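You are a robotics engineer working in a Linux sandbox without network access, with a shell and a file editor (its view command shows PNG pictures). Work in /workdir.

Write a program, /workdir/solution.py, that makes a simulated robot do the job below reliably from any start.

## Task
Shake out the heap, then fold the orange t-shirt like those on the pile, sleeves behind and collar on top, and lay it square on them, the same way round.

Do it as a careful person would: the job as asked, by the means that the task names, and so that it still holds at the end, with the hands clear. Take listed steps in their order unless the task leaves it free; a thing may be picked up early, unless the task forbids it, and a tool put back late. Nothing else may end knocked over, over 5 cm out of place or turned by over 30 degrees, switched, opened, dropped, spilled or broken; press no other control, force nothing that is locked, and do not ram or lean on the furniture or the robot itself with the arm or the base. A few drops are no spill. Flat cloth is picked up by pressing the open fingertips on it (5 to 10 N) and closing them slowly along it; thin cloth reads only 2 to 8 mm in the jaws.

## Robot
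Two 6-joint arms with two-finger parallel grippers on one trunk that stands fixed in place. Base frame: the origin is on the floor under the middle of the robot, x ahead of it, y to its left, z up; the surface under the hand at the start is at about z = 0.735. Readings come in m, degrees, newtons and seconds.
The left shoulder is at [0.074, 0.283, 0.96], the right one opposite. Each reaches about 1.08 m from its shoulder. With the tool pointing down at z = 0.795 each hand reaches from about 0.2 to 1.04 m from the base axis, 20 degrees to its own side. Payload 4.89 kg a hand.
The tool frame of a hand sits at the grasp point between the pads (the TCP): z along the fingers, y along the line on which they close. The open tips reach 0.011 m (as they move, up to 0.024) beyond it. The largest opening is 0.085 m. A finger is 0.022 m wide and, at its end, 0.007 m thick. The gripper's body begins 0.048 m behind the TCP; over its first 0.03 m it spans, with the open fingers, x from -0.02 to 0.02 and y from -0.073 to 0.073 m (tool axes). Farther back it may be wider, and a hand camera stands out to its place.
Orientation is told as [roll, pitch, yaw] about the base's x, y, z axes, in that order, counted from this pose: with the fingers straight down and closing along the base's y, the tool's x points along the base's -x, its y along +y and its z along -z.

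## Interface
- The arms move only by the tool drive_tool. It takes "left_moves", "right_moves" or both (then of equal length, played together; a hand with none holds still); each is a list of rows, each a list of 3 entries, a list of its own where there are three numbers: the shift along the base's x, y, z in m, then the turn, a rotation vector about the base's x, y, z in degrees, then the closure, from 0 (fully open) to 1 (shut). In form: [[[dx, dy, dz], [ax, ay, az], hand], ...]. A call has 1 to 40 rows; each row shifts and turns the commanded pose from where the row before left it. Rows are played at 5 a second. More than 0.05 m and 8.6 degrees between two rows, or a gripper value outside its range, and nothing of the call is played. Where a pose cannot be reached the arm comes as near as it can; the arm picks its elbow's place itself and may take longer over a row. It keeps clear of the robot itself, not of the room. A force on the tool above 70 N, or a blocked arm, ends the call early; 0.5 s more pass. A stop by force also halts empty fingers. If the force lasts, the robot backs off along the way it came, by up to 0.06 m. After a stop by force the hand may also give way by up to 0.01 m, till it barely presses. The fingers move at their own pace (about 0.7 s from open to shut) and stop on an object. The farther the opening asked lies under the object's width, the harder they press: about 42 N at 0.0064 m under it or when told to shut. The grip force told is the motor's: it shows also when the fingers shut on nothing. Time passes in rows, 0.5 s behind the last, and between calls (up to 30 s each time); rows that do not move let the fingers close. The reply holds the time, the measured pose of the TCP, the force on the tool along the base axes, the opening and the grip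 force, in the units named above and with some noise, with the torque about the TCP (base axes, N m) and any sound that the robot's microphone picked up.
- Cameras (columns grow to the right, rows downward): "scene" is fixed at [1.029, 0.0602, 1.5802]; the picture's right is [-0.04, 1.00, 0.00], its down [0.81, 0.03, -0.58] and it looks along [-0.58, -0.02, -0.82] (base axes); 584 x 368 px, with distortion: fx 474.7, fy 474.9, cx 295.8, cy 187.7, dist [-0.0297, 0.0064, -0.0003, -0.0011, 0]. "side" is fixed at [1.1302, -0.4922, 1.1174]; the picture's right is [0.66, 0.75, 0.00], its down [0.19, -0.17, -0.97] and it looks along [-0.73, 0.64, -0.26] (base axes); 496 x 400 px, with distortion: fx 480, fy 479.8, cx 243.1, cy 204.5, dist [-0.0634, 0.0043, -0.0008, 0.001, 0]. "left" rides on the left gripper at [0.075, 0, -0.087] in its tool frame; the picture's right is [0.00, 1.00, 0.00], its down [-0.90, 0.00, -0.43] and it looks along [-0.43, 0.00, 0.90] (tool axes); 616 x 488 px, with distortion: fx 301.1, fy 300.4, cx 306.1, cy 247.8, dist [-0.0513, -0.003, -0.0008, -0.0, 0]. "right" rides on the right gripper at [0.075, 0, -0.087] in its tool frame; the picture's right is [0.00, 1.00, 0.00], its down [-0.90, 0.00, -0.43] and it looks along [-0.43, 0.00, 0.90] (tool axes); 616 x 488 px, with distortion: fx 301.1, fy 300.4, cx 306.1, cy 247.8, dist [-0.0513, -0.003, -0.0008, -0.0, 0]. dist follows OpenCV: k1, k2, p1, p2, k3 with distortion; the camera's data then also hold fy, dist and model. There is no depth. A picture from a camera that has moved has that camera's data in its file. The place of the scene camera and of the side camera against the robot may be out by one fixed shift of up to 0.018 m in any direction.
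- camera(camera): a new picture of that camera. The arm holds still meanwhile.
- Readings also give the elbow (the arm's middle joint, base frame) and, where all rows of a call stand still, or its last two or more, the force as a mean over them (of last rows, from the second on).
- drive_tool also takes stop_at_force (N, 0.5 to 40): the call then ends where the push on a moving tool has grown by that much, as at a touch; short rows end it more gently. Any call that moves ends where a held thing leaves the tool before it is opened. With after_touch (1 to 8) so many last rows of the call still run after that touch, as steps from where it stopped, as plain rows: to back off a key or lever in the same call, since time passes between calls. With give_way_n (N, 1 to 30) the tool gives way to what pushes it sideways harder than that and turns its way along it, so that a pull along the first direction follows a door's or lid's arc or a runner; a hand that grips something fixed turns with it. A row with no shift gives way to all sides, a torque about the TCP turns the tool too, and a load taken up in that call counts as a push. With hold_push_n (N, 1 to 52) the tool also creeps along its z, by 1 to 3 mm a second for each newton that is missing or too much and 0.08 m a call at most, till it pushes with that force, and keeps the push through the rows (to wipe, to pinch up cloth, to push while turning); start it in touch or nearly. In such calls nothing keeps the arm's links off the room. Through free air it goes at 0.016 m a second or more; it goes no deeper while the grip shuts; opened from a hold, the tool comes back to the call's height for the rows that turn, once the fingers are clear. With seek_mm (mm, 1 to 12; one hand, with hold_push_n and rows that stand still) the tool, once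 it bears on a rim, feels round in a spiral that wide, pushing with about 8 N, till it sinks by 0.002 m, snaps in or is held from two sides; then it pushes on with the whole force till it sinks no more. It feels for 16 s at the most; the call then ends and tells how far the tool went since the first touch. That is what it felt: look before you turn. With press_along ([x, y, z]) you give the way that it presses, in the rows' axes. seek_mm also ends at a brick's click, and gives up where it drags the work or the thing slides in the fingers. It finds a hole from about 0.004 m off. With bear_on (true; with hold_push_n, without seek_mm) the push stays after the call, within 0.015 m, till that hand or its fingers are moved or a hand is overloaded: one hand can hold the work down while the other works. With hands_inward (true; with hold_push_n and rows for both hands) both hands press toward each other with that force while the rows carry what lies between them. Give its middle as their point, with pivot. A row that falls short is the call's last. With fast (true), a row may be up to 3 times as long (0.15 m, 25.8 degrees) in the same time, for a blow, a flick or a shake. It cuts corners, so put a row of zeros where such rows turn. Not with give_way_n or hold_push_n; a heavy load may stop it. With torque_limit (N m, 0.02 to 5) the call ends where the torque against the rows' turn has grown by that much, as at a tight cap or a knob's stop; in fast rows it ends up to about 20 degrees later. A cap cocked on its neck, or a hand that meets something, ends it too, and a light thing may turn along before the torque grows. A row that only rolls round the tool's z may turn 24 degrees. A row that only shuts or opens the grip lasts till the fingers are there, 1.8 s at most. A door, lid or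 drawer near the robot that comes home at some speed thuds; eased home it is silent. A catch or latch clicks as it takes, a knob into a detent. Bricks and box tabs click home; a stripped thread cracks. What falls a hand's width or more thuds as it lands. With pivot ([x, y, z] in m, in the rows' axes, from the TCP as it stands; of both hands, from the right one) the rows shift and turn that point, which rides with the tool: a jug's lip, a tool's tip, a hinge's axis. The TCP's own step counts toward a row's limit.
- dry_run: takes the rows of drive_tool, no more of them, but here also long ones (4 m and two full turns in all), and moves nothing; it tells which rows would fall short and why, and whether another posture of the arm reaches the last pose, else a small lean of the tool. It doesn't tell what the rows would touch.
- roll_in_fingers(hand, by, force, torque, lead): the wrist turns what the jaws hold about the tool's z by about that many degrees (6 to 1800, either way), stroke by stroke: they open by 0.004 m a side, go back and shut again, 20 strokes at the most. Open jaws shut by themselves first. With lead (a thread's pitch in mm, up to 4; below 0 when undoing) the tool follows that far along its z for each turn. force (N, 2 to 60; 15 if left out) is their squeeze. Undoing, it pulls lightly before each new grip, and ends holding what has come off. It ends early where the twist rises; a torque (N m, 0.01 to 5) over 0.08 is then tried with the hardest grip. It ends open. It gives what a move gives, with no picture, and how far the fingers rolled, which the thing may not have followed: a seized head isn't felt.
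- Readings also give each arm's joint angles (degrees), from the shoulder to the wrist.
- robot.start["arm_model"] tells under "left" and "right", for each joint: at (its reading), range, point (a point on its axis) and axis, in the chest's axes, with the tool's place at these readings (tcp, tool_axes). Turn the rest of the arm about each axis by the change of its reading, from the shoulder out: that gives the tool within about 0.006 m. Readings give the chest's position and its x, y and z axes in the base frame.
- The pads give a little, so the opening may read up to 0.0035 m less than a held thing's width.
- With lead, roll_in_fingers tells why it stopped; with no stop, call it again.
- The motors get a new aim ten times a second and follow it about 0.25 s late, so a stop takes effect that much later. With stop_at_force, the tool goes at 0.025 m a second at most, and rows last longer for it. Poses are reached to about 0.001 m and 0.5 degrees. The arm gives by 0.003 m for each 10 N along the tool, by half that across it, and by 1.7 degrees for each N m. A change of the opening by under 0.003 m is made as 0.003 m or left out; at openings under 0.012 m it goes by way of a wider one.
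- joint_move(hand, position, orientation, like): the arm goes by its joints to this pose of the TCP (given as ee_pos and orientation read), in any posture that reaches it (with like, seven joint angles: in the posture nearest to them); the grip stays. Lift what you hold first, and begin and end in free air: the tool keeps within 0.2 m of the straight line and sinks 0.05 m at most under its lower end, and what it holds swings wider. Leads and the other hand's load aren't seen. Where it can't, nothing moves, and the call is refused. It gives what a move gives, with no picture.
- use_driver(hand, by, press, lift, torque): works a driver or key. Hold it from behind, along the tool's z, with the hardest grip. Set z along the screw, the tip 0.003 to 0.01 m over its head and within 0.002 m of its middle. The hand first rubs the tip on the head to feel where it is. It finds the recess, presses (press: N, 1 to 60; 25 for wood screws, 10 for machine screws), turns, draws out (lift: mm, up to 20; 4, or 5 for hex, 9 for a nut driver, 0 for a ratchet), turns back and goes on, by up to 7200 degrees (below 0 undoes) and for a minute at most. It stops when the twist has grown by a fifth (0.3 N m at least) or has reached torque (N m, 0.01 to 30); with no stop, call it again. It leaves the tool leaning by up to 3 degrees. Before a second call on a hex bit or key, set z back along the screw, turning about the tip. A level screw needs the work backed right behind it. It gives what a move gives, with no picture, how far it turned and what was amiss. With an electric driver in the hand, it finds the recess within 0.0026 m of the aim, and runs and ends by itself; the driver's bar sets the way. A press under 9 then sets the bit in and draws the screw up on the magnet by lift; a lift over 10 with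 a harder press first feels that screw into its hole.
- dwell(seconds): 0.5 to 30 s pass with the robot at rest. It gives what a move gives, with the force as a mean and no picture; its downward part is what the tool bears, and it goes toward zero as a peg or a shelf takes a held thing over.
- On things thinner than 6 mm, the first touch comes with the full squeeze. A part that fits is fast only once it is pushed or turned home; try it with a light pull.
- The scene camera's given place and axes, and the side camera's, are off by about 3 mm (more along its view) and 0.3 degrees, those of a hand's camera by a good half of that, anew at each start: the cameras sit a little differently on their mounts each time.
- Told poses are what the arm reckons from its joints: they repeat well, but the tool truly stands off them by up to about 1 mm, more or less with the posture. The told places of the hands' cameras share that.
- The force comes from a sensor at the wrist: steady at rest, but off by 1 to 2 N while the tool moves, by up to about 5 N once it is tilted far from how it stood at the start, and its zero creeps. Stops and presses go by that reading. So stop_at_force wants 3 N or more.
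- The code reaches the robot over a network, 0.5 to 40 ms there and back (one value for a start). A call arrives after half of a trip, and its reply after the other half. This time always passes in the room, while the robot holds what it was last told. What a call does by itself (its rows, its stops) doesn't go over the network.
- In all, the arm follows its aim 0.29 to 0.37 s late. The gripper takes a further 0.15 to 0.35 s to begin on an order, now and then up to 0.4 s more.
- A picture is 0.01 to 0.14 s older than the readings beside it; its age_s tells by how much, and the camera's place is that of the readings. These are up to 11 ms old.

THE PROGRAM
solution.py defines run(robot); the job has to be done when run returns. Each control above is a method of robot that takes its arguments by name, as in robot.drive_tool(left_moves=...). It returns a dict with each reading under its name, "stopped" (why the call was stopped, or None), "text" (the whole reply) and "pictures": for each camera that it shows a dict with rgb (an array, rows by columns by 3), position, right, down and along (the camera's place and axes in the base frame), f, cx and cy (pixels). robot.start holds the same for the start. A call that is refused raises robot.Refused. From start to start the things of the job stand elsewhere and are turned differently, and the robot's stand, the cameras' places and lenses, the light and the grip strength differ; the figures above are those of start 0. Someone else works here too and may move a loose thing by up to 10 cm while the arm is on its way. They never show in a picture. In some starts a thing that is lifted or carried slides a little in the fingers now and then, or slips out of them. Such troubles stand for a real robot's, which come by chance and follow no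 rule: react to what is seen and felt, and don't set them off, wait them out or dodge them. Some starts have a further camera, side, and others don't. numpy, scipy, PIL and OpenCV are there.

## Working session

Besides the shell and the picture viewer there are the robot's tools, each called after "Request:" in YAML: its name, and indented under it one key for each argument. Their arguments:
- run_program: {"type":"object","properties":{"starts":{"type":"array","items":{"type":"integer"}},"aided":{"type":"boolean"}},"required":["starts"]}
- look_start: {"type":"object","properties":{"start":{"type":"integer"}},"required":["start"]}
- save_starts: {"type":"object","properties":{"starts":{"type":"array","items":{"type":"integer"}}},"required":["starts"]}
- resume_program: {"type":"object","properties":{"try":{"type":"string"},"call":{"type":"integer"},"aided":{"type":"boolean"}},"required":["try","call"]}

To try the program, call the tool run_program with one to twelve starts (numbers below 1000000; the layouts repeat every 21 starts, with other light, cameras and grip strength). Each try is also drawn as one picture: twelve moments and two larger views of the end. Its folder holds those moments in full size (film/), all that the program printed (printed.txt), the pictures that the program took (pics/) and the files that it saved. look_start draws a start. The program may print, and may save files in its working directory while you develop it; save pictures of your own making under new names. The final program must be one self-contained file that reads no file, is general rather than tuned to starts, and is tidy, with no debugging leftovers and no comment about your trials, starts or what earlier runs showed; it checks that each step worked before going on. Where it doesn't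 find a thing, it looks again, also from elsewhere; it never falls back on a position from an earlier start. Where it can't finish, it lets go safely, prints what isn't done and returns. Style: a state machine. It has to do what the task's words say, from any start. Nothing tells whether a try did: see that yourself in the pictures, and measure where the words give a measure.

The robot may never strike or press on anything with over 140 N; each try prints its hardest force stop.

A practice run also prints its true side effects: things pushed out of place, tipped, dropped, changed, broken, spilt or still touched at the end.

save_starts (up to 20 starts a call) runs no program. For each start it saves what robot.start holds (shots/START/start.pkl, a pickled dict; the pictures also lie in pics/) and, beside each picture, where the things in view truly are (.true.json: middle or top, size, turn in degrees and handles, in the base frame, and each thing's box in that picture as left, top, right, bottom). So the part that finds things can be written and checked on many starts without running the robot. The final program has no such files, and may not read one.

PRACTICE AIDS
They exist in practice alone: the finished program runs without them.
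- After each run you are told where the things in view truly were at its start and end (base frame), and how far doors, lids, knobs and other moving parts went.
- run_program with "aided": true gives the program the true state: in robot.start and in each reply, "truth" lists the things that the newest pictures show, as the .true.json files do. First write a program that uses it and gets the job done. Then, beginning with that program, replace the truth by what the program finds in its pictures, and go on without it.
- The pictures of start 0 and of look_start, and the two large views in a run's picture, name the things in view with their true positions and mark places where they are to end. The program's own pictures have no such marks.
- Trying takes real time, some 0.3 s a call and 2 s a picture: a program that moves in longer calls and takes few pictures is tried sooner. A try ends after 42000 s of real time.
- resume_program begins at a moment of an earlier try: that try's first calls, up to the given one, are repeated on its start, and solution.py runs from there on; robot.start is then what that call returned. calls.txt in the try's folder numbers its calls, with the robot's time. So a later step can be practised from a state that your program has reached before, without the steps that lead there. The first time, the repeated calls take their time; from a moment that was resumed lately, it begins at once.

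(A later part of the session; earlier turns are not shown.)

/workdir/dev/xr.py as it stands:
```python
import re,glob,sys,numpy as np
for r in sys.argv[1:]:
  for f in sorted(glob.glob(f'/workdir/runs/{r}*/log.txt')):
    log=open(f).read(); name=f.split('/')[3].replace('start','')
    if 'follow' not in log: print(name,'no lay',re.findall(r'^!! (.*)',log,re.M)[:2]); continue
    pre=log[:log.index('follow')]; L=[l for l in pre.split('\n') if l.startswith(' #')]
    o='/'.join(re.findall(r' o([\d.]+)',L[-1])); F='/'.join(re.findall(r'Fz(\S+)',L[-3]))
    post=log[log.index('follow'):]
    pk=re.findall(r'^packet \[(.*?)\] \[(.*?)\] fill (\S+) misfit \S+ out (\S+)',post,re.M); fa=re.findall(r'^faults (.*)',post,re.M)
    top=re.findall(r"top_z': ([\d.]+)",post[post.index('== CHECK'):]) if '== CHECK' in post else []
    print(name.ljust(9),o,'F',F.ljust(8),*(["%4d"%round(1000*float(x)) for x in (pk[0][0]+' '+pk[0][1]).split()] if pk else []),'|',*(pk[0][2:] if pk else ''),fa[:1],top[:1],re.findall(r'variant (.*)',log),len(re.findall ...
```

Request:
run_program:
  starts: [4200,4203,4205,4206,4207,4208,4209,4210,4211,4214,4216,4217]

```text
start 4200: the program ran to its end; ended at 136 s after 85 calls; force stops 0; side effects: none; picture: runs/032_start4200/film.png
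truly, at the start (base frame, m): orange t-shirt middle [0.716, -0.04, 0.767], its own corners (two of the hem, then the upper outer ends) [[0.717, 0.039, 0.736], [0.72, -0.033, 0.736], [0.614, -0.082, 0.736], [0.797, 0.009, 0.736]], the middle of its top edge [0.687, -0.122, 0.74], 21% lying open; folded blue t-shirt middle [0.527, -0.364, 0.766], turned -86.0 degrees; folded grey t-shirt middle [0.532, -0.366, 0.745], turned -87.0 degrees
truly, at the end (base frame, m): orange t-shirt middle [0.523, -0.365, 0.791], its own corners (two of the hem, then the upper outer ends) [[0.607, -0.299, 0.786], [0.618, -0.409, 0.782], [0.578, -0.344, 0.783], [0.606, -0.37, 0.784]], the middle of its top edge [0.639, -0.367, 0.778], 29% lying open; folded blue t-shirt middle [0.527, -0.364, 0.766], turned -86.0 degrees; folded grey t-shirt middle [0.532, -0.366, 0.745], turned -87.0 degrees
The folded shirt is not neat enough: sticking out.
TAKE_BACK has been tried too often.
Not done: the shirt does not lie neatly folded on the pile.

start 4203: the program ran to its end; ended at 131 s after 86 calls; force stops 0; side effects: none; picture: runs/032_start4203/film.png
truly, at the start (base frame, m): orange t-shirt middle [0.664, 0.061, 0.767], its own corners (two of the hem, then the upper outer ends) [[0.64, 0.137, 0.736], [0.666, 0.069, 0.736], [0.58, -0.011, 0.736], [0.725, 0.133, 0.736]], the middle of its top edge [0.662, -0.026, 0.74], 21% lying open; folded blue t-shirt middle [0.452, -0.362, 0.766], turned -85.0 degrees; folded grey t-shirt middle [0.457, -0.364, 0.745], turned -86.0 degrees
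truly, at the end (base frame, m): orange t-shirt middle [0.446, -0.363, 0.79], its own corners (two of the hem, then the upper outer ends) [[0.537, -0.327, 0.778], [0.523, -0.413, 0.782], [0.486, -0.358, 0.781], [0.491, -0.347, 0.782]], the middle of its top edge [0.56, -0.34, 0.778], 29% lying open; folded blue t-shirt middle [0.452, -0.362, 0.766], turned -85.0 degrees; folded grey t-shirt middle [0.457, -0.364, 0.745], turned -86.0 degrees
The shirt lies folded on the pile.

start 4205: the program ran to its end; ended at 130 s after 84 calls; force stops 0; side effects: none; picture: runs/032_start4205/film.png
truly, at the start (base frame, m): orange t-shirt middle [0.621, -0.002, 0.767], its own corners (two of the hem, then the upper outer ends) [[0.599, 0.074, 0.736], [0.623, 0.005, 0.736], [0.535, -0.072, 0.736], [0.684, 0.068, 0.736]], the middle of its top edge [0.617, -0.089, 0.74], 21% lying open; folded blue t-shirt middle [0.441, -0.456, 0.766], turned -117.0 degrees; folded grey t-shirt middle [0.438, -0.456, 0.745], turned -118.0 degrees
truly, at the end (base frame, m): orange t-shirt middle [0.433, -0.459, 0.789], its own corners (two of the hem, then the upper outer ends) [[0.535, -0.459, 0.79], [0.49, -0.516, 0.798], [0.465, -0.479, 0.793], [0.443, -0.494, 0.796]], the middle of its top edge [0.531, -0.516, 0.778], 28% lying open; folded blue t-shirt middle [0.441, -0.456, 0.766], turned -117.0 degrees; folded grey t-shirt middle [0.438, -0.456, 0.745], turned -118.0 degrees
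The shirt lies folded on the pile.

start 4206: the program ran to its end; ended at 132 s after 86 calls; force stops 0; side effects: none; picture: runs/032_start4206/film.png
truly, at the start (base frame, m): orange t-shirt middle [0.52, 0.031, 0.767], its own corners (two of the hem, then the upper outer ends) [[0.523, 0.11, 0.736], [0.524, 0.037, 0.736], [0.417, -0.008, 0.736], [0.602, 0.078, 0.736]], the middle of its top edge [0.489, -0.05, 0.74], 21% lying open; folded blue t-shirt middle [0.371, -0.345, 0.766], turned -74.0 degrees; folded grey t-shirt middle [0.375, -0.345, 0.745], turned -75.0 degrees
truly, at the end (base frame, m): orange t-shirt middle [0.358, -0.351, 0.789], its own corners (two of the hem, then the upper outer ends) [[0.435, -0.281, 0.786], [0.465, -0.367, 0.782], [0.406, -0.328, 0.786], [0.388, -0.31, 0.784]], the middle of its top edge [0.461, -0.326, 0.778], 27% lying open; folded blue t-shirt middle [0.371, -0.345, 0.766], turned -74.0 degrees; folded grey t-shirt middle [0.375, -0.345, 0.745], turned -75.0 degrees
The shirt lies folded on the pile.

start 4207: the program ran to its end; ended at 196 s after 129 calls; force stops 0; side effects: none; picture: runs/032_start4207/film.png
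truly, at the start (base frame, m): orange t-shirt middle [0.791, -0.29, 0.767], its own corners (two of the hem, then the upper outer ends) [[0.798, -0.211, 0.736], [0.795, -0.284, 0.736], [0.686, -0.325, 0.736], [0.875, -0.248, 0.736]], the middle of its top edge [0.756, -0.37, 0.74], 21% lying open; folded blue t-shirt middle [0.591, -0.693, 0.766], turned -104.0 degrees; folded grey t-shirt middle [0.59, -0.701, 0.745], turned -105.0 degrees
truly, at the end (base frame, m): orange t-shirt middle [0.581, -0.689, 0.789], its own corners (two of the hem, then the upper outer ends) [[0.681, -0.667, 0.783], [0.663, -0.756, 0.781], [0.629, -0.689, 0.781], [0.644, -0.693, 0.786]], the middle of its top edge [0.685, -0.73, 0.778], 28% lying open
The shirt lies folded on the pile.

start 4208: the program ran to its end; ended at 139 s after 87 calls; force stops 0; side effects: none; picture: runs/032_start4208/film.png
truly, at the start (base frame, m): orange t-shirt middle [0.726, 0.048, 0.767], its own corners (two of the hem, then the upper outer ends) [[0.725, 0.127, 0.736], [0.73, 0.054, 0.736], [0.626, 0.002, 0.736], [0.805, 0.099, 0.736]], the middle of its top edge [0.7, -0.035, 0.74], 20% lying open; folded blue t-shirt middle [0.534, -0.225, 0.766], turned -77.0 degrees; folded grey t-shirt middle [0.538, -0.223, 0.745], turned -79.0 degrees
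truly, at the end (base frame, m): orange t-shirt middle [0.529, -0.226, 0.789], its own corners (two of the hem, then the upper outer ends) [[0.601, -0.162, 0.781], [0.63, -0.254, 0.782], [0.569, -0.181, 0.785], [0.595, -0.238, 0.794]], the middle of its top edge [0.641, -0.21, 0.778], 28% lying open; folded blue t-shirt middle [0.534, -0.225, 0.766], turned -77.0 degrees; folded grey t-shirt middle [0.538, -0.223, 0.745], turned -79.0 degrees
The shirt lies folded on the pile.

start 4209: the program ran to its end; ended at 131 s after 85 calls; force stops 0; side effects: none; picture: runs/032_start4209/film.png
truly, at the start (base frame, m): orange t-shirt middle [0.747, 0.008, 0.767], its own corners (two of the hem, then the upper outer ends) [[0.775, 0.083, 0.736], [0.753, 0.013, 0.736], [0.637, 0.003, 0.736], [0.84, 0.027, 0.736]], the middle of its top edge [0.693, -0.059, 0.74], 20% lying open; folded blue t-shirt middle [0.527, -0.263, 0.766], turned -101.0 degrees; folded grey t-shirt middle [0.527, -0.274, 0.745], turned -102.0 degrees
truly, at the end (base frame, m): orange t-shirt middle [0.524, -0.262, 0.789], its own corners (two of the hem, then the upper outer ends) [[0.619, -0.243, 0.785], [0.592, -0.313, 0.784], [0.572, -0.267, 0.787], [0.55, -0.274, 0.794]], the middle of its top edge [0.643, -0.267, 0.776], 28% lying open; folded blue t-shirt middle [0.527, -0.263, 0.766], turned -101.0 degrees; folded grey t-shirt middle [0.527, -0.274, 0.745], turned -102.0 degrees
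The shirt lies folded on the pile.

start 4210: the program ran to its end; ended at 136 s after 92 calls; force stops 0; side effects: none; picture: runs/032_start4210/film.png
truly, at the start (base frame, m): orange t-shirt middle [0.759, -0.094, 0.767], its own corners (two of the hem, then the upper outer ends) [[0.723, -0.024, 0.736], [0.759, -0.086, 0.736], [0.688, -0.179, 0.736], [0.807, -0.013, 0.736]], the middle of its top edge [0.772, -0.18, 0.74], 21% lying open; folded blue t-shirt middle [0.616, -0.439, 0.766], turned -84.0 degrees; folded grey t-shirt middle [0.621, -0.439, 0.745], turned -85.0 degrees
truly, at the end (base frame, m): orange t-shirt middle [0.612, -0.439, 0.789], its own corners (two of the hem, then the upper outer ends) [[0.693, -0.373, 0.78], [0.704, -0.454, 0.785], [0.654, -0.394, 0.782], [0.679, -0.457, 0.789]], the middle of its top edge [0.726, -0.444, 0.778], 29% lying open; folded blue t-shirt middle [0.616, -0.439, 0.766], turned -84.0 degrees; folded grey t-shirt middle [0.621, -0.439, 0.745], turned -85.0 degrees
The shirt lies folded on the pile.

start 4211: the program ran to its end; ended at 129 s after 85 calls; force stops 0; side effects: none; picture: runs/032_start4211/film.png
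truly, at the start (base frame, m): orange t-shirt middle [0.563, -0.116, 0.767], its own corners (two of the hem, then the upper outer ends) [[0.573, -0.037, 0.736], [0.567, -0.11, 0.736], [0.456, -0.146, 0.736], [0.648, -0.076, 0.736]], the middle of its top edge [0.525, -0.194, 0.74], 20% lying open; folded blue t-shirt middle [0.409, -0.495, 0.766], turned -66.0 degrees; folded grey t-shirt middle [0.412, -0.501, 0.745], turned -67.0 degrees
truly, at the end (base frame, m): orange t-shirt middle [0.401, -0.503, 0.789], its own corners (two of the hem, then the upper outer ends) [[0.464, -0.415, 0.783], [0.507, -0.509, 0.78], [0.42, -0.492, 0.796], [0.443, -0.479, 0.788]], the middle of its top edge [0.507, -0.46, 0.779], 28% lying open; folded blue t-shirt middle [0.409, -0.495, 0.766], turned -66.0 degrees; folded grey t-shirt middle [0.412, -0.501, 0.745], turned -67.0 degrees
The shirt lies folded on the pile.

start 4214: the program ran to its end; ended at 129 s after 87 calls; force stops 0; side effects: none; picture: runs/032_start4214/film.png
truly, at the start (base frame, m): orange t-shirt middle [0.587, 0.037, 0.767], its own corners (two of the hem, then the upper outer ends) [[0.593, 0.116, 0.736], [0.591, 0.043, 0.736], [0.482, 0.001, 0.736], [0.671, 0.08, 0.736]], the middle of its top edge [0.553, -0.043, 0.74], 21% lying open; folded blue t-shirt middle [0.411, -0.433, 0.766], turned -122.0 degrees; folded grey t-shirt middle [0.407, -0.433, 0.745], turned -124.0 degrees
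truly, at the end (base frame, m): orange t-shirt middle [0.403, -0.43, 0.79], its own corners (two of the hem, then the upper outer ends) [[0.503, -0.439, 0.781], [0.454, -0.509, 0.785], [0.452, -0.445, 0.79], [0.465, -0.42, 0.786]], the middle of its top edge [0.501, -0.489, 0.778], 28% lying open; folded blue t-shirt middle [0.411, -0.433, 0.766], turned -122.0 degrees; folded grey t-shirt middle [0.407, -0.433, 0.745], turned -124.0 degrees
The shirt lies folded on the pile.

start 4216: the program ran to its end; ended at 129 s after 87 calls; force stops 0; side effects: none; picture: runs/032_start4216/film.png
truly, at the start (base frame, m): orange t-shirt middle [0.632, 0.066, 0.767], its own corners (two of the hem, then the upper outer ends) [[0.637, 0.145, 0.736], [0.636, 0.072, 0.736], [0.528, 0.029, 0.736], [0.715, 0.111, 0.736]], the middle of its top edge [0.599, -0.015, 0.74], 21% lying open; folded blue t-shirt middle [0.383, -0.368, 0.766], turned -57.0 degrees; folded grey t-shirt middle [0.386, -0.375, 0.745], turned -58.0 degrees
truly, at the end (base frame, m): orange t-shirt middle [0.37, -0.376, 0.789], its own corners (two of the hem, then the upper outer ends) [[0.425, -0.287, 0.782], [0.474, -0.361, 0.785], [0.385, -0.331, 0.784], [0.391, -0.305, 0.786]], the middle of its top edge [0.471, -0.319, 0.778], 28% lying open; folded blue t-shirt middle [0.383, -0.368, 0.766], turned -57.0 degrees; folded grey t-shirt middle [0.386, -0.375, 0.745], turned -58.0 degrees
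The shirt lies folded on the pile.

start 4217: the program ran to its end; ended at 136 s after 88 calls; force stops 0; side effects: none; picture: runs/032_start4217/film.png
truly, at the start (base frame, m): orange t-shirt middle [0.581, 0.082, 0.767], its own corners (two of the hem, then the upper outer ends) [[0.567, 0.16, 0.736], [0.583, 0.089, 0.736], [0.488, 0.022, 0.736], [0.651, 0.145, 0.736]], the middle of its top edge [0.568, -0.004, 0.74], 20% lying open; folded blue t-shirt middle [0.346, -0.361, 0.766], turned -94.0 degrees; folded grey t-shirt middle [0.347, -0.369, 0.745], turned -95.0 degrees
truly, at the end (base frame, m): orange t-shirt middle [0.333, -0.358, 0.789], its own corners (two of the hem, then the upper outer ends) [[0.43, -0.312, 0.785], [0.413, -0.405, 0.794], [0.384, -0.329, 0.782], [0.361, -0.38, 0.796]], the middle of its top edge [0.443, -0.373, 0.778], 28% lying open; folded blue t-shirt middle [0.346, -0.361, 0.766], turned -94.0 degrees; folded grey t-shirt middle [0.347, -0.369, 0.745], turned -95.0 degrees
The shirt lies folded on the pile.
```

```bash
cd /workdir && ls && ls runs | tail -20 && wc -l src/* && python3 dev/xr.py 032
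```

```text
__pycache__
dev
pics
runs
shots
solution.py
src
start0
024_start3735
025_start0
026_start2249
027_start2249
028_start2249
029_start2249
030_start2249
031_start2249
032_start4200
032_start4203
032_start4205
032_start4206
032_start4207
032_start4208
032_start4209
032_start4210
032_start4211
032_start4214
032_start4216
032_start4217
   50 src/a_head.py
  242 src/b_see.py
  219 src/c_move.py
  595 src/d_job.py
 1106 total
032_4200  3.6/4.3 F 7.3/7.2  -111  116 -109  105  228  214 | 0.827 0.0163 ['[1.012 1.084 0.887 0.095]'] [] [] 
032_4203  7.2/6.5 F 8.6/7.6  -114  120  -98   96  234  194 | 0.8547 0.0132 ['[0.217 0.881 0.745 0.527]'] [] [] 
032_4205  7.1/6.8 F 8.0/9.5  -109  115  -99   91  224  191 | 0.8676 0.0118 ['[0.225 0.787 0.679 0.04 ]'] [] [] 
032_4206  6.4/6.7 F 7.4/9.0  -119  102  -95   95  221  190 | 0.8615 0.0102 ['[0.519 0.682 0.71  0.027]'] [] [] 
032_4207  7.2/6.8 F 7.2/8.2  -114  110  -93  110  224  204 | 0.8642 0.0123 ['[0.635 0.821 0.696 0.6  ]'] [] [] 
032_4208  6.5/6.8 F 4.7/5.9  -111  119  -99   98  230  197 | 0.8543 0.0094 ['[0.309 0.629 0.747 0.096]'] [] [] 
032_4209  7.2/6.4 F 5.6/8.9  -110  121  -97   98  230  195 | 0.858 0.0101 ['[0.26  0.674 0.728 0.828]'] [] [] 
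032_4210  4.9/6.7 F 7.3/8.4  -110  121  -99  101  232  200 | 0.8504 0.0121 ['[0.449 0.803 0.767 0.363]'] [] [] 
032_4211  6.0/6.8 F 8.1/8.5  -114  114  -98   99  229  197 | 0.8515 0.0126 ['[0.311 0.84  0.762 0.041]'] [] [] 
032_4214  6.7/7.8 F 7.7/6.8  -114  116 -100   91  230  191 | 0.8591 0.0111 ['[0.231 0.737 0.723 0.217]'] [] [] 
032_4216  6.8/6.8 F 12.1/5.0 -119  108  -97   97  227  194 | 0.8605 0.0094 ['[0.253 0.624 0.716 0.057]'] [] [] 
032_4217  7.2/7.2 F 8.8/9.9  -118  106  -91  103  225  194 | 0.8631 0.0119 ['[0.355 0.794 0.702 0.134]'] [] [] 
```

```bash
cd /workdir && cat src/a_head* src/b_see*
```

```text
"""Shake out the orange t-shirt, fold it like those on the pile and lay it on them."""
from collections import Counter
from contextlib import suppress
from dataclasses import dataclass, field, replace
from enum import Enum, auto
from itertools import combinations, product

import cv2
import numpy as np
from scipy import ndimage
from scipy.interpolate import CubicHermiteSpline
from scipy.spatial import cKDTree
from scipy.spatial.transform import Rotation

HANDS = ("left", "right")
OPEN = 0.0852
TABLE_Z = 0.735
PILE_Z = TABLE_Z + 0.042
PILE_TOP = PILE_Z - 0.007  # the height of the top shirt's rounded outline
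PACKET_TOP = PILE_Z + 0.018  # likewise for the orange shirt, once it lies folded on the pile
SHIRT_LENGTH, SHIRT_WIDTH = 0.435, 0.322
PRINT_PLACE = -0.168  # the middle of the print on the chest, from the neck points
FOLDED_LENGTH, FOLDED_WIDTH = 0.229, 0.189
STRIP_WIDTH = 0.17  # narrower than the pile, as the side folds spread when the strip is doubled
X, Y = np.eye(2)


def unit(vector):
    return np.asarray(vector, float) / np.linalg.norm(vector)


def distance(a, b):
    return np.linalg.norm(np.subtract(a, b), axis=-1)


def left_of(u):
    return np.array([-u[1], u[0]])


def heading(u):
    return np.degrees(np.arctan2(u[1], u[0]))


def direction(degrees):
    return np.array([np.cos(np.radians(degrees)), np.sin(np.radians(degrees))])


def wrapped(degrees, period=360):
    return (degrees + period / 2) % period - period / 2


# ---------------------------------------------------------------- seeing

CELL = 0.002
ORIGIN = np.array([0.1, -1.1])
GRID = np.stack(np.mgrid[0:550, 0:950], axis=-1) * CELL + ORIGIN


def cells(points):
    """Row and column indices of table points in a plan view."""
    index = np.round((np.asarray(points) - ORIGIN) / CELL).astype(int)
    return (np.clip(index[..., 0], 0, GRID.shape[0] - 1),
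            np.clip(index[..., 1], 0, GRID.shape[1] - 1))


def morph(mask, operation, radius):
    size = 2 * int(round(radius / CELL)) + 1
    disc = cv2.getStructuringElement(cv2.MORPH_ELLIPSE, (size, size))
    return cv2.morphologyEx(mask.astype(np.uint8), operation, disc) > 0


def largest(mask):
    """The largest patch of a mask, without holes."""
    labels, count = ndimage.label(mask)
    if not count:
        return mask
    return ndimage.binary_fill_holes(labels == 1 + np.argmax(np.bincount(labels.ravel())[1:]))


def hull_of(mask):
    corners = cv2.convexHull(cv2.findNonZero(mask.astype(np.uint8)))
    return cv2.fillConvexPoly(np.zeros(mask.shape, np.uint8), corners, 1) > 0


def normals_of(line, span=1):
    """Unit normals along a line of points, to the right of its course."""
    course = np.roll(line, -span, axis=0) - np.roll(line, span, axis=0)
    return course[:, ::-1] * [1, -1] / (np.linalg.norm(course, axis=1, keepdims=True) + 1e-9)


class Plan:
    """A hand camera's picture, redrawn as seen from straight above for things at height z."""

    def __init__(self, picture, z, opening=OPEN):
        ray = np.dstack([GRID, np.full(GRID.shape[:2], z)]) - picture["position"]
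        depth = np.maximum(ray @ picture["along"], 1e-3)
        x = np.clip(ray @ picture["right"] / depth, -1.5, 1.5)
        y = np.clip(ray @ picture["down"] / depth, -1.5, 1.5)
        k1, k2, p1, p2, k3 = picture.get("dist", np.zeros(5))
        r2 = x * x + y * y
        radial = 1 + r2 * (k1 + r2 * (k2 + r2 * k3))
        column = x * radial + 2 * p1 * x * y + p2 * (r2 + 2 * x * x)
        row = y * radial + p1 * (r2 + 2 * y * y) + 2 * p2 * x * y
        column = (column * picture["f"] + picture["cx"]).astype(np.float32)
        row = (row * picture.get("fy", picture["f"]) + picture["cy"]).astype(np.float32)
        rgb = cv2.GaussianBlur(np.asarray(picture["rgb"], np.float32), (0, 0), 0.8)
        self.rgb = cv2.remap(rgb, column, row, cv2.INTER_LINEAR, borderMode=cv2.BORDER_REPLICATE)
        finger_row = 0.11 if opening > 0.08 else 0.05
        behind_fingers = (y > 0.6) | ((y > finger_row) & (np.abs(x) > 8 * opening / 2 - 0.07))
        self.seen = ((column > 1) & (column < rgb.shape[1] - 2) & (row > 1) & (row < rgb.shape[0] - 2)
                     & (r2 < 2.2) & ~behind_fingers)
        log = np.log(self.rgb + 4)
        self.warmth = log[..., 0] - log[..., 2]
        self.orange = self.warmth + 0.4 * log[..., 0]
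        self.warm = self.seen & (self.warmth > 0.15) & (log[..., 1] - log[..., 2] > 0.06)

    def table_edge(self, axis, band, span, covered):
        """Where the wood ends along an axis, going from span[0] to span[1] at the farthest."""
        along = np.arange(span[0], span[1], CELL * np.sign(span[1] - span[0]))
        points = np.stack(np.meshgrid(along, np.arange(*band, CELL), indexing="ij"), axis=-1)
        index = cells(points[..., ::-1] if axis else points)
        ignored = ~self.seen[index] | covered[index] | (self.warmth[index] < -0.2)
        profile = np.ma.median(np.ma.masked_where(ignored, self.warmth[index]), axis=1)
        drop = np.ma.filled(profile[:-8] - profile[8:], 0)
        steep = np.flatnonzero(drop > max(0.12, 0.6 * drop.max()))
        return along[steep[0] + 6] if len(steep) else span[1]

    def shirt(self):
        """The patch that is clearly more orange than the wood around it, or None."""
        if self.warm.sum() < 5000:
            return None
        smooth = np.where(self.warm, cv2.GaussianBlur(self.orange, (0, 0), 3), 0)
        mask = largest(smooth > np.sort(smooth[self.warm])[-1500] - 0.12)
        for _ in range(4):
            wood = (self.warm & ~morph(mask, cv2.MORPH_DILATE, 0.012)).astype(np.float32)
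            if not wood.any() or not 0.002 < mask.sum() * CELL ** 2 < 0.2:
                return None
            share = cv2.blur(wood, (101, 101))
            ground = np.where(share > 0.02, cv2.blur(self.orange * wood, (101, 101)) / (share + 1e-6),
                              np.median(self.orange[wood > 0]))
            printed = hull_of(mask) & (self.rgb[..., 1] > 1.45 * np.median(self.rgb[..., 1][mask]))
            cloth = self.seen & (printed | (self.orange > (ground + np.median(self.orange[mask])) / 2))
            labels = ndimage.label(morph(morph(cloth, cv2.MORPH_OPEN, CELL), cv2.MORPH_CLOSE, 0.006))[0]
            mask = largest(np.isin(labels, labels[mask]) & (labels > 0))
        if not 0.01 < mask.sum() * CELL ** 2 < 0.2:
            return None
        contrast = np.median(self.orange[mask]) - np.percentile(self.orange[wood > 0], 80)
        return Patch(mask, self) if contrast > 0.2 else None

    def pile(self):
        """The blue top of the pile, or None."""
        blue = self.seen & (self.warmth < -0.25)
        if blue.sum() * CELL ** 2 < 0.008:
            return None
        blue = self.seen & (self.warmth < 0.45 * np.median(self.warmth[blue]))
        return Patch(largest(morph(blue, cv2.MORPH_OPEN, CELL)), self)

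    def confirms(self, patch, spot):
        """Whether the shirt's outline around a spot is still about where an earlier view had it."""
        inside, outside = (cells(patch.outline + offset * patch.normals) for offset in (-0.012, 0.02))
        usable = ((distance(patch.outline, spot) < 0.12) & self.seen[inside] & self.seen[outside]
                  & patch.mask[inside] & ~patch.mask[outside])
        step = (self.orange[inside] - self.orange[outside])[usable]
        return len(step) < 10 or np.mean(step > 0.15) > 0.55


class Patch:
    """A thing's area in a plan view."""

    def __init__(self, mask, plan):
        self.mask, self.plan = mask, plan
        self.points = GRID[mask]
        self.centre = self.points.mean(axis=0)
        self.area = len(self.points) * CELL ** 2
        contours = cv2.findContours(mask.astype(np.uint8), cv2.RETR_EXTERNAL, cv2.CHAIN_APPROX_NONE)[0]
        line = max(contours, key=len)[:, 0, ::-1] * CELL + ORIGIN
        normals = normals_of(line, 3)
        normals *= np.sign(np.sum(normals * (line - self.centre)))
        true_edge = morph(plan.seen, cv2.MORPH_ERODE, 0.004)[cells(line)]
        self.whole = true_edge.mean() > 0.995
        self.outline, self.normals = (line + normals * CELL / 2)[true_edge], normals[true_edge]

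    def inward(self, point, radius=0.025):
        """The direction from a point of the outline into the cloth."""
        near = self.points[distance(self.points, point) < radius]
        return unit(near.mean(axis=0) - point)

    def rim(self, start, way):
        """Where the patch ends, going from a point within it."""
        offset = self.points - start
        ahead = np.sort(offset[np.abs(offset @ left_of(way)) < 0.008] @ way)
        return start + way * (ahead[-4] + CELL / 2 if len(ahead) > 4 else 0)

    def shape(self, origin, u):
        """The outline's points and normals as (along u, to its left) from an origin."""
        axes = np.column_stack([u, left_of(u)])
        return np.hstack([(self.outline - origin) @ axes, self.normals @ axes])

    def corners(self):
        hull = cv2.convexHull(self.outline.astype(np.float32))
        return cv2.approxPolyDP(hull, 0.006, True)[:, 0].astype(float)

    def print_spot(self):
        """The middle of the pale print on the shirt's front, or None if it does not show."""
        plan, inner = self.plan, morph(self.mask, cv2.MORPH_ERODE, 0.008)
        pale = inner & (plan.warmth < 0.5 * np.median(plan.warmth[inner])) & (
            plan.rgb[..., 1] > 1.2 * np.median(plan.rgb[..., 1][inner]))
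        return GRID[largest(pale)].mean(axis=0) if pale.sum() * CELL ** 2 > 0.0015 else None


def outline(left, right=None):
    """Points and outward normals all round a shape, from the corners of its left and mirrored right half."""
    corners = np.vstack([left, np.array(right or left)[-2::-1] * [1, -1]])
    run = np.r_[0, np.cumsum(np.linalg.norm(np.diff(corners, axis=0), axis=1))]
    steps = np.arange(0, run[-1], 0.004)
    line = np.column_stack([np.interp(steps, run, corners[:, k]) for k in (0, 1)])
    return np.hstack([line, normals_of(line)])


def without_sleeves(shape):
    return shape[(np.abs(shape[:, 1]) < 0.12) | (shape[:, 0] < -0.2)]


# Shapes as (toward the collar, to the left): the shirt from between its neck points, the pile from its middle.
COLLAR = [(-0.015, 0), (-0.011, 0.035), (0, 0.052)]
OPEN_SIDE = COLLAR + [(-0.045, 0.135), (-0.177, 0.16), (-SHIRT_LENGTH, SHIRT_WIDTH / 2), (-SHIRT_LENGTH, 0)]
FOLDED_SIDE = COLLAR + [(-0.017, STRIP_WIDTH / 2), (-SHIRT_LENGTH, STRIP_WIDTH / 2), (-SHIRT_LENGTH, 0)]
FLAT, HALF_FOLDED = without_sleeves(outline(OPEN_SIDE)), without_sleeves(outline(OPEN_SIDE, FOLDED_SIDE))
STRIP = outline(FOLDED_SIDE)
HEM = FLAT[FLAT[:, 0] < 0.13 - SHIRT_LENGTH]
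PILE = outline([(0.096, 0), (0.099, 0.025), (0.107, 0.049), (0.095, 0.066), (0.086, 0.09), (0, 0.088),
                (-0.101, 0.082), (-0.107, 0.06), (-0.11, 0)])


class Fit:
    """A shape laid on a patch's outline; error is their mean distance, capped point by point."""

    def __init__(self, patch, shape, origin, u, weight=1.0):
        self.patch, self.shape = patch, shape
        self.origin, self.u = np.array(origin, float), unit(u)
        tree = cKDTree(np.hstack([patch.outline, 0.01 * patch.normals]))
        for slack in np.geomspace(0.03, 0.004, 14):
            axes = np.vstack([self.u, left_of(self.u)])
            points, normals = self.origin + shape[:, :2] @ axes, shape[:, 2:] @ axes
            gap = patch.outline[tree.query(np.hstack([points, 0.01 * normals]))[1]] - points
            apart = np.linalg.norm(gap, axis=1)
            seen = patch.plan.seen[cells(points)]
            trust = weight * seen / (1 + (apart / slack) ** 2)
            pivot = np.average(points, axis=0, weights=trust + 1e-9)
            arm = points - pivot
            lever = np.column_stack([normals, arm[:, 0] * normals[:, 1] - arm[:, 1] * normals[:, 0]])
            step = np.linalg.solve((lever.T * trust) @ lever + np.diag([0.5, 0.5, 0.01]),
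                                   (lever.T * trust) @ np.sum(gap * normals, axis=1))
            turn = Rotation.from_rotvec([0, 0, step[2]]).as_matrix()[:2, :2]
            self.origin, self.u = pivot + step[:2] + turn @ (self.origin - pivot), turn @ self.u
        self.v = left_of(self.u)
        self.error = np.where(seen, np.minimum(apart, 0.03), 0.005).mean()

    def at(self, along, across):
        return self.origin + along * self.u + across * self.v

    def near(self, along, across):
        """A point of the shape, placed by the stretch of outline around it."""
        weight = np.exp(-np.sum((self.shape[:, :2] - [along, across]) ** 2, axis=1) / (2 * 0.07 ** 2))
        return Fit(self.patch, self.shape, self.origin, self.u, weight).at(along, across)


def best(fits):
    return min(fits, key=lambda fit: fit.error, default=None)


def fit_whole(patch, shape, print_spot=None):
    """A shape laid on a patch, whichever way that is turned; a shirt's print has to lie on its chest."""
    middle = shape[:, :2].mean(axis=0)
    ways = (direction(angle) for angle in range(0, 360, 30))
    fits = [Fit(patch, shape, patch.centre - middle[0] * u - middle[1] * left_of(u), u) for u in ways]
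    if print_spot is not None:
        for fit in fits:
            fit.error += max(np.linalg.norm(fit.at(PRINT_PLACE, 0) - print_spot) - 0.015, 0)
    return best(fits)


def fit_hem(patch):
    """The hem with the lower part of both side seams, or None."""
    fits = []
    for a, b in combinations(patch.corners(), 2):
        if abs(distance(a, b) - SHIRT_WIDTH) < 0.06:
            u = left_of(unit(a - b))
            u = u * np.sign(u @ (patch.centre - a) + 1e-9)
            fits.append(Fit(patch, HEM, (a + b) / 2 + SHIRT_LENGTH * u, u))
    fit = best(fits)
    return fit if fit and fit.error < 0.0055 and patch.area > 0.075 else None
```

```bash
cd /workdir && cat src/c_move*
```

```text
# ---------------------------------------------------------------- moving

SHOULDER = {"left": np.array([0.06, 0.42, 0.96]), "right": np.array([0.06, -0.42, 0.96])}
SIDE = {"left": 1, "right": -1}
TIP = 0.024                                  # how far the shut fingertips reach beyond the TCP
CAMERA = np.array([-0.075, 0, 0.087 + TIP])  # from the fingertips, with the fingers pointing down
LEANS = np.stack(np.mgrid[-60:61:2, -60:61:2], axis=-1).reshape(-1, 2).astype(float)


class Trouble(Exception):
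    """A step did not go as planned."""


class OutOfReach(Trouble):
    """A move was not begun, as the arms cannot make it."""


def other(hand):
    return HANDS[1 - HANDS.index(hand)]


def leaning(lean):
    """The turn that points the fingers from straight down toward `lean`, by its length in degrees."""
    lean = np.asarray(lean, float)
    return Rotation.from_rotvec(np.stack([lean[..., 1], -lean[..., 0], 0 * lean[..., 0]], -1), degrees=True)


def turned(yaw, lean=(0, 0)):
    return leaning(lean) * Rotation.from_euler("z", yaw, degrees=True)


def leans(easy=(0, 0), barred=(0, 0)):
    """Extra leans, the least first: toward `easy` they count little, and none goes toward `barred`."""
    allowed = LEANS[LEANS @ np.asarray(barred) < 1]
    cost = np.sum(allowed ** 2, axis=1) - 0.85 * np.maximum(allowed @ np.asarray(easy), 0) ** 2
    return allowed[np.argsort(cost, kind="stable")]


def leans_along(way, most):
    """Extra leans, the least first, all along one line."""
    return np.outer(sorted(range(-most, most + 1, 2), key=abs), way)


def closing_yaw(way, near):
    """The yaw, within a quarter turn of `near`, at which the fingers close along `way`."""
    return near + wrapped(heading(way) - 90 - near, 180)


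def finger_reach(opening):
    """How far the fingertips reach beyond the TCP at an opening."""
    return np.sqrt(0.0571 ** 2 - (opening / 2 - 0.0052) ** 2) - 0.0322


@dataclass
class Leg:
    """A straight piece of a path: the hands' goals, their opening, the longest row and the fewest rows."""
    poses: dict = field(default_factory=dict)
    opening: float = None
    step: float = 0.048
    rows: int = 1


@dataclass
class Pinch:
    """Where and how one hand takes up flat cloth; `place` is the TCP's with the open tips on it."""
    hand: str
    spot: np.ndarray
    yaw: float
    opening: float
    place: np.ndarray
    turn: Rotation


def over(pinches, height):
    poses = {p.hand: (p.place + p.turn.apply([0, 0, height]), p.turn) for p in pinches}
    return Leg(poses, opening=pinches[0].opening)


def approach(pinches):
    return [over(pinches, 0.16), over(pinches, 0.07)]


class Arms:
    """Both arms, driven along legs."""

    def __init__(self, robot):
        self.robot, self.reading = robot, robot.start
        self.aim = {hand: self.measured(hand) for hand in HANDS}
        self.opening = {hand: self.reading[hand + "_opening"] for hand in HANDS}
        self.holding = []       # the pinches by which cloth is held
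        self.wall_y = -np.inf   # the arms stay to the left of this

    def measured(self, hand):
        turn = Rotation.from_euler("xyz", self.reading[hand + "_orientation"], degrees=True)
        return np.array(self.reading[hand + "_ee_pos"], float), turn

    def tip(self, hand):
        place, turn = self.aim[hand]
        return place - turn.apply([0, 0, TIP])

    def has_cloth(self, hand):
        return self.reading[hand + "_opening"] > 0.0008

    def in_reach(self, hand, tip, turn):
        """Whether the arm is neither stretched out, nor folded onto its own base, nor at the wall."""
        fingers = turn.apply([0, 0, -1])
        wrist = tip - (TIP + 0.242) * fingers - SHOULDER[hand]
        radius = np.linalg.norm(wrist[..., :2], axis=-1)
        angle = np.arctan2(wrist[..., 1], wrist[..., 0]) + SIDE[hand] * np.arcsin(0.133 / np.maximum(radius, 0.14))
        out = np.stack([np.cos(angle), np.sin(angle), 0 * angle], axis=-1)
        link = np.cross(np.cross([0, 0, 1], out), fingers)
        forearm_end = wrist + 0.1 * link / np.linalg.norm(link, axis=-1, keepdims=True)
        forearm_out = np.sum(forearm_end * out, axis=-1)
        rightmost = np.minimum(SHOULDER[hand][1] + np.minimum(forearm_out * out[..., 1], wrist[..., 1]) - 0.085,
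                               (tip + turn.apply(CAMERA))[..., 1] - 0.04)
        return ((np.hypot(forearm_out, forearm_end[..., 2]) < 0.803) & (radius > 0.275)
                & (fingers[..., 2] < -0.45) & (rightmost > self.wall_y))

    def pose(self, hand, spot, height, turn, extra=leans()):
        """The TCP's place and turn with the shut fingertips over a spot, leaning more only where reach demands."""
        tip = np.array([*spot, TABLE_Z + height])
        if not self.in_reach(hand, tip, turn):
            turns = leaning(extra) * turn
            good = np.flatnonzero(self.in_reach(hand, tip, turns))
            if not len(good):
                raise OutOfReach(f"the {hand} hand cannot reach {np.round(tip, 2)}")
            turn = turns[int(good[0])]
        return tip + turn.apply([0, 0, TIP]), turn

    def pinch(self, hand, spot, yaw, opening, floor=0.0, tilt=(0, 0)):
        """A pinch on cloth that lies `floor` above the table; the hand leans only so that both tips touch."""
        turn = self.pose(hand, spot, floor + 0.03, turned(yaw, tilt), leans_along(direction(yaw), 30))[1]
        up = turn.apply([0, 0, 1])
        clearance = finger_reach(opening) * up[2] + 0.011 * np.linalg.norm(up[:2]) - 0.001
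        place = np.array([*(spot + 0.012 * up[:2]), TABLE_Z + floor + clearance])
        return Pinch(hand, np.array(spot), yaw, opening, place, turn)

    def shifted(self, hands, shift):
        return {hand: (self.aim[hand][0] + shift, self.aim[hand][1]) for hand in hands}

    def rows(self, legs, whole=False):
        """The rows for each hand that the legs move, and the aims and openings after them."""
        hands = [hand for hand in HANDS if any(hand in leg.poses for leg in legs)]
        aim, opening, rows = dict(self.aim), dict(self.opening), {hand: [] for hand in hands}
        for leg in legs:
            goal = {**aim, **leg.poses}
            shifts = {hand: goal[hand][0] - aim[hand][0] for hand in hands}
            turns = {hand: (goal[hand][1] * aim[hand][1].inv()).as_rotvec(degrees=True) for hand in hands}
            count = 1 if whole else int(np.ceil(max(
                leg.rows, *(np.linalg.norm(shift) / leg.step for shift in shifts.values()),
                *(np.linalg.norm(turn) / 8.4 for turn in turns.values()))))
            for hand in hands:
                if leg.opening is not None and hand in leg.poses:
                    opening[hand] = leg.opening
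                closure = float(np.clip(1 - opening[hand] / OPEN, 0, 1))
                rows[hand] += [[(shifts[hand] / count).tolist(), (turns[hand] / count).tolist(), closure]] * count
            aim = goal
        return rows, aim, opening

    def can(self, legs):
        """Whether the arms can follow the legs without meeting the robot or their limits."""
        rows = self.rows(legs, whole=True)[0]
        return "fall short" not in self.robot.dry_run(**{hand + "_moves": rows[hand] for hand in rows})["text"]

    def choose(self, plan, options):
        """The first option whose legs, given by `plan`, the arms can follow."""
        for option in options:
            with suppress(Trouble):
                if self.can(plan(option)):
                    return option
        raise OutOfReach("the arms cannot make the move")

    def go(self, *legs, **options):
        """Follow the legs; lost cloth, or an early end other than an asked-for touch, is trouble."""
        rows, aim, opening = self.rows(legs)
        for first in range(0, len(next(iter(rows.values()))), 40):
            moves = {hand + "_moves": rows[hand][first:first + 40] for hand in rows}
            self.reading = self.robot.drive_tool(**moves, **options)
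            stopped = self.reading["stopped"] or ("out of reach" in self.reading["text"] and "out of reach")
            if stopped:
                break
        measured = {hand: self.measured(hand) for hand in HANDS}
        astray = max(distance(measured[hand][0], aim[hand][0]) for hand in HANDS) > (0.03 if "fast" in options else 0.012)
        if not stopped and max(distance(measured[hand][0], aim[hand][0]) for hand in HANDS) > 0.005: note("OFF", [measured[hand][0] - aim[hand][0] for hand in HANDS])
        self.aim, self.opening = measured if stopped or astray else aim, opening
        self.check_hold()
        if (stopped or astray) and "stop_at_force" not in options:
            raise Trouble(f"a move fell short ({stopped or 'a hand is off its aim'})")

    def check_hold(self):
        for p in self.holding:
            if not self.has_cloth(p.hand):
                raise Trouble(f"the {p.hand} hand holds no cloth")

    def view(self, hand, z):
        picture = self.robot.camera(camera=hand)["pictures"][hand]
        return Plan(picture, z, self.opening[hand])

    def take(self, pinches):
        """From just above the cloth: press the open fingertips on it and close them along it."""
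        hands = [p.hand for p in pinches]
        rest = {hand: self.reading[hand + "_force"][2] for hand in hands}
        self.go(over(pinches, 0.012), replace(over(pinches, 0.0), rows=2))
        for _ in range(5):
            push = {hand: self.reading[hand + "_force"][2] - rest[hand] for hand in hands}
            if all(5 < force < 10.5 for force in push.values()):
                break
            self.go(Leg({hand: self.shifted([hand], [0, 0, (push[hand] - 8) / 3200])[hand] for hand in hands}))
        wide = pinches[0].opening
        self.holding = pinches
        self.go(*(Leg(self.shifted(hands, [0, 0, finger_reach(opening) - finger_reach(wide)]), opening)
                  for opening in (np.linspace(wide, 0, 4)[1:] if wide > 0.045 else [0.0])), Leg())

    def release(self, away=(0, 0), opening=0.024):
        """Open a little and rise off the cloth, drawing `away` from it."""
        hands, self.holding = [p.hand for p in self.holding], []
        self.go(Leg(self.shifted(hands, 0), opening=opening, rows=2), Leg(self.shifted(hands, [*away, 0.05])))
```

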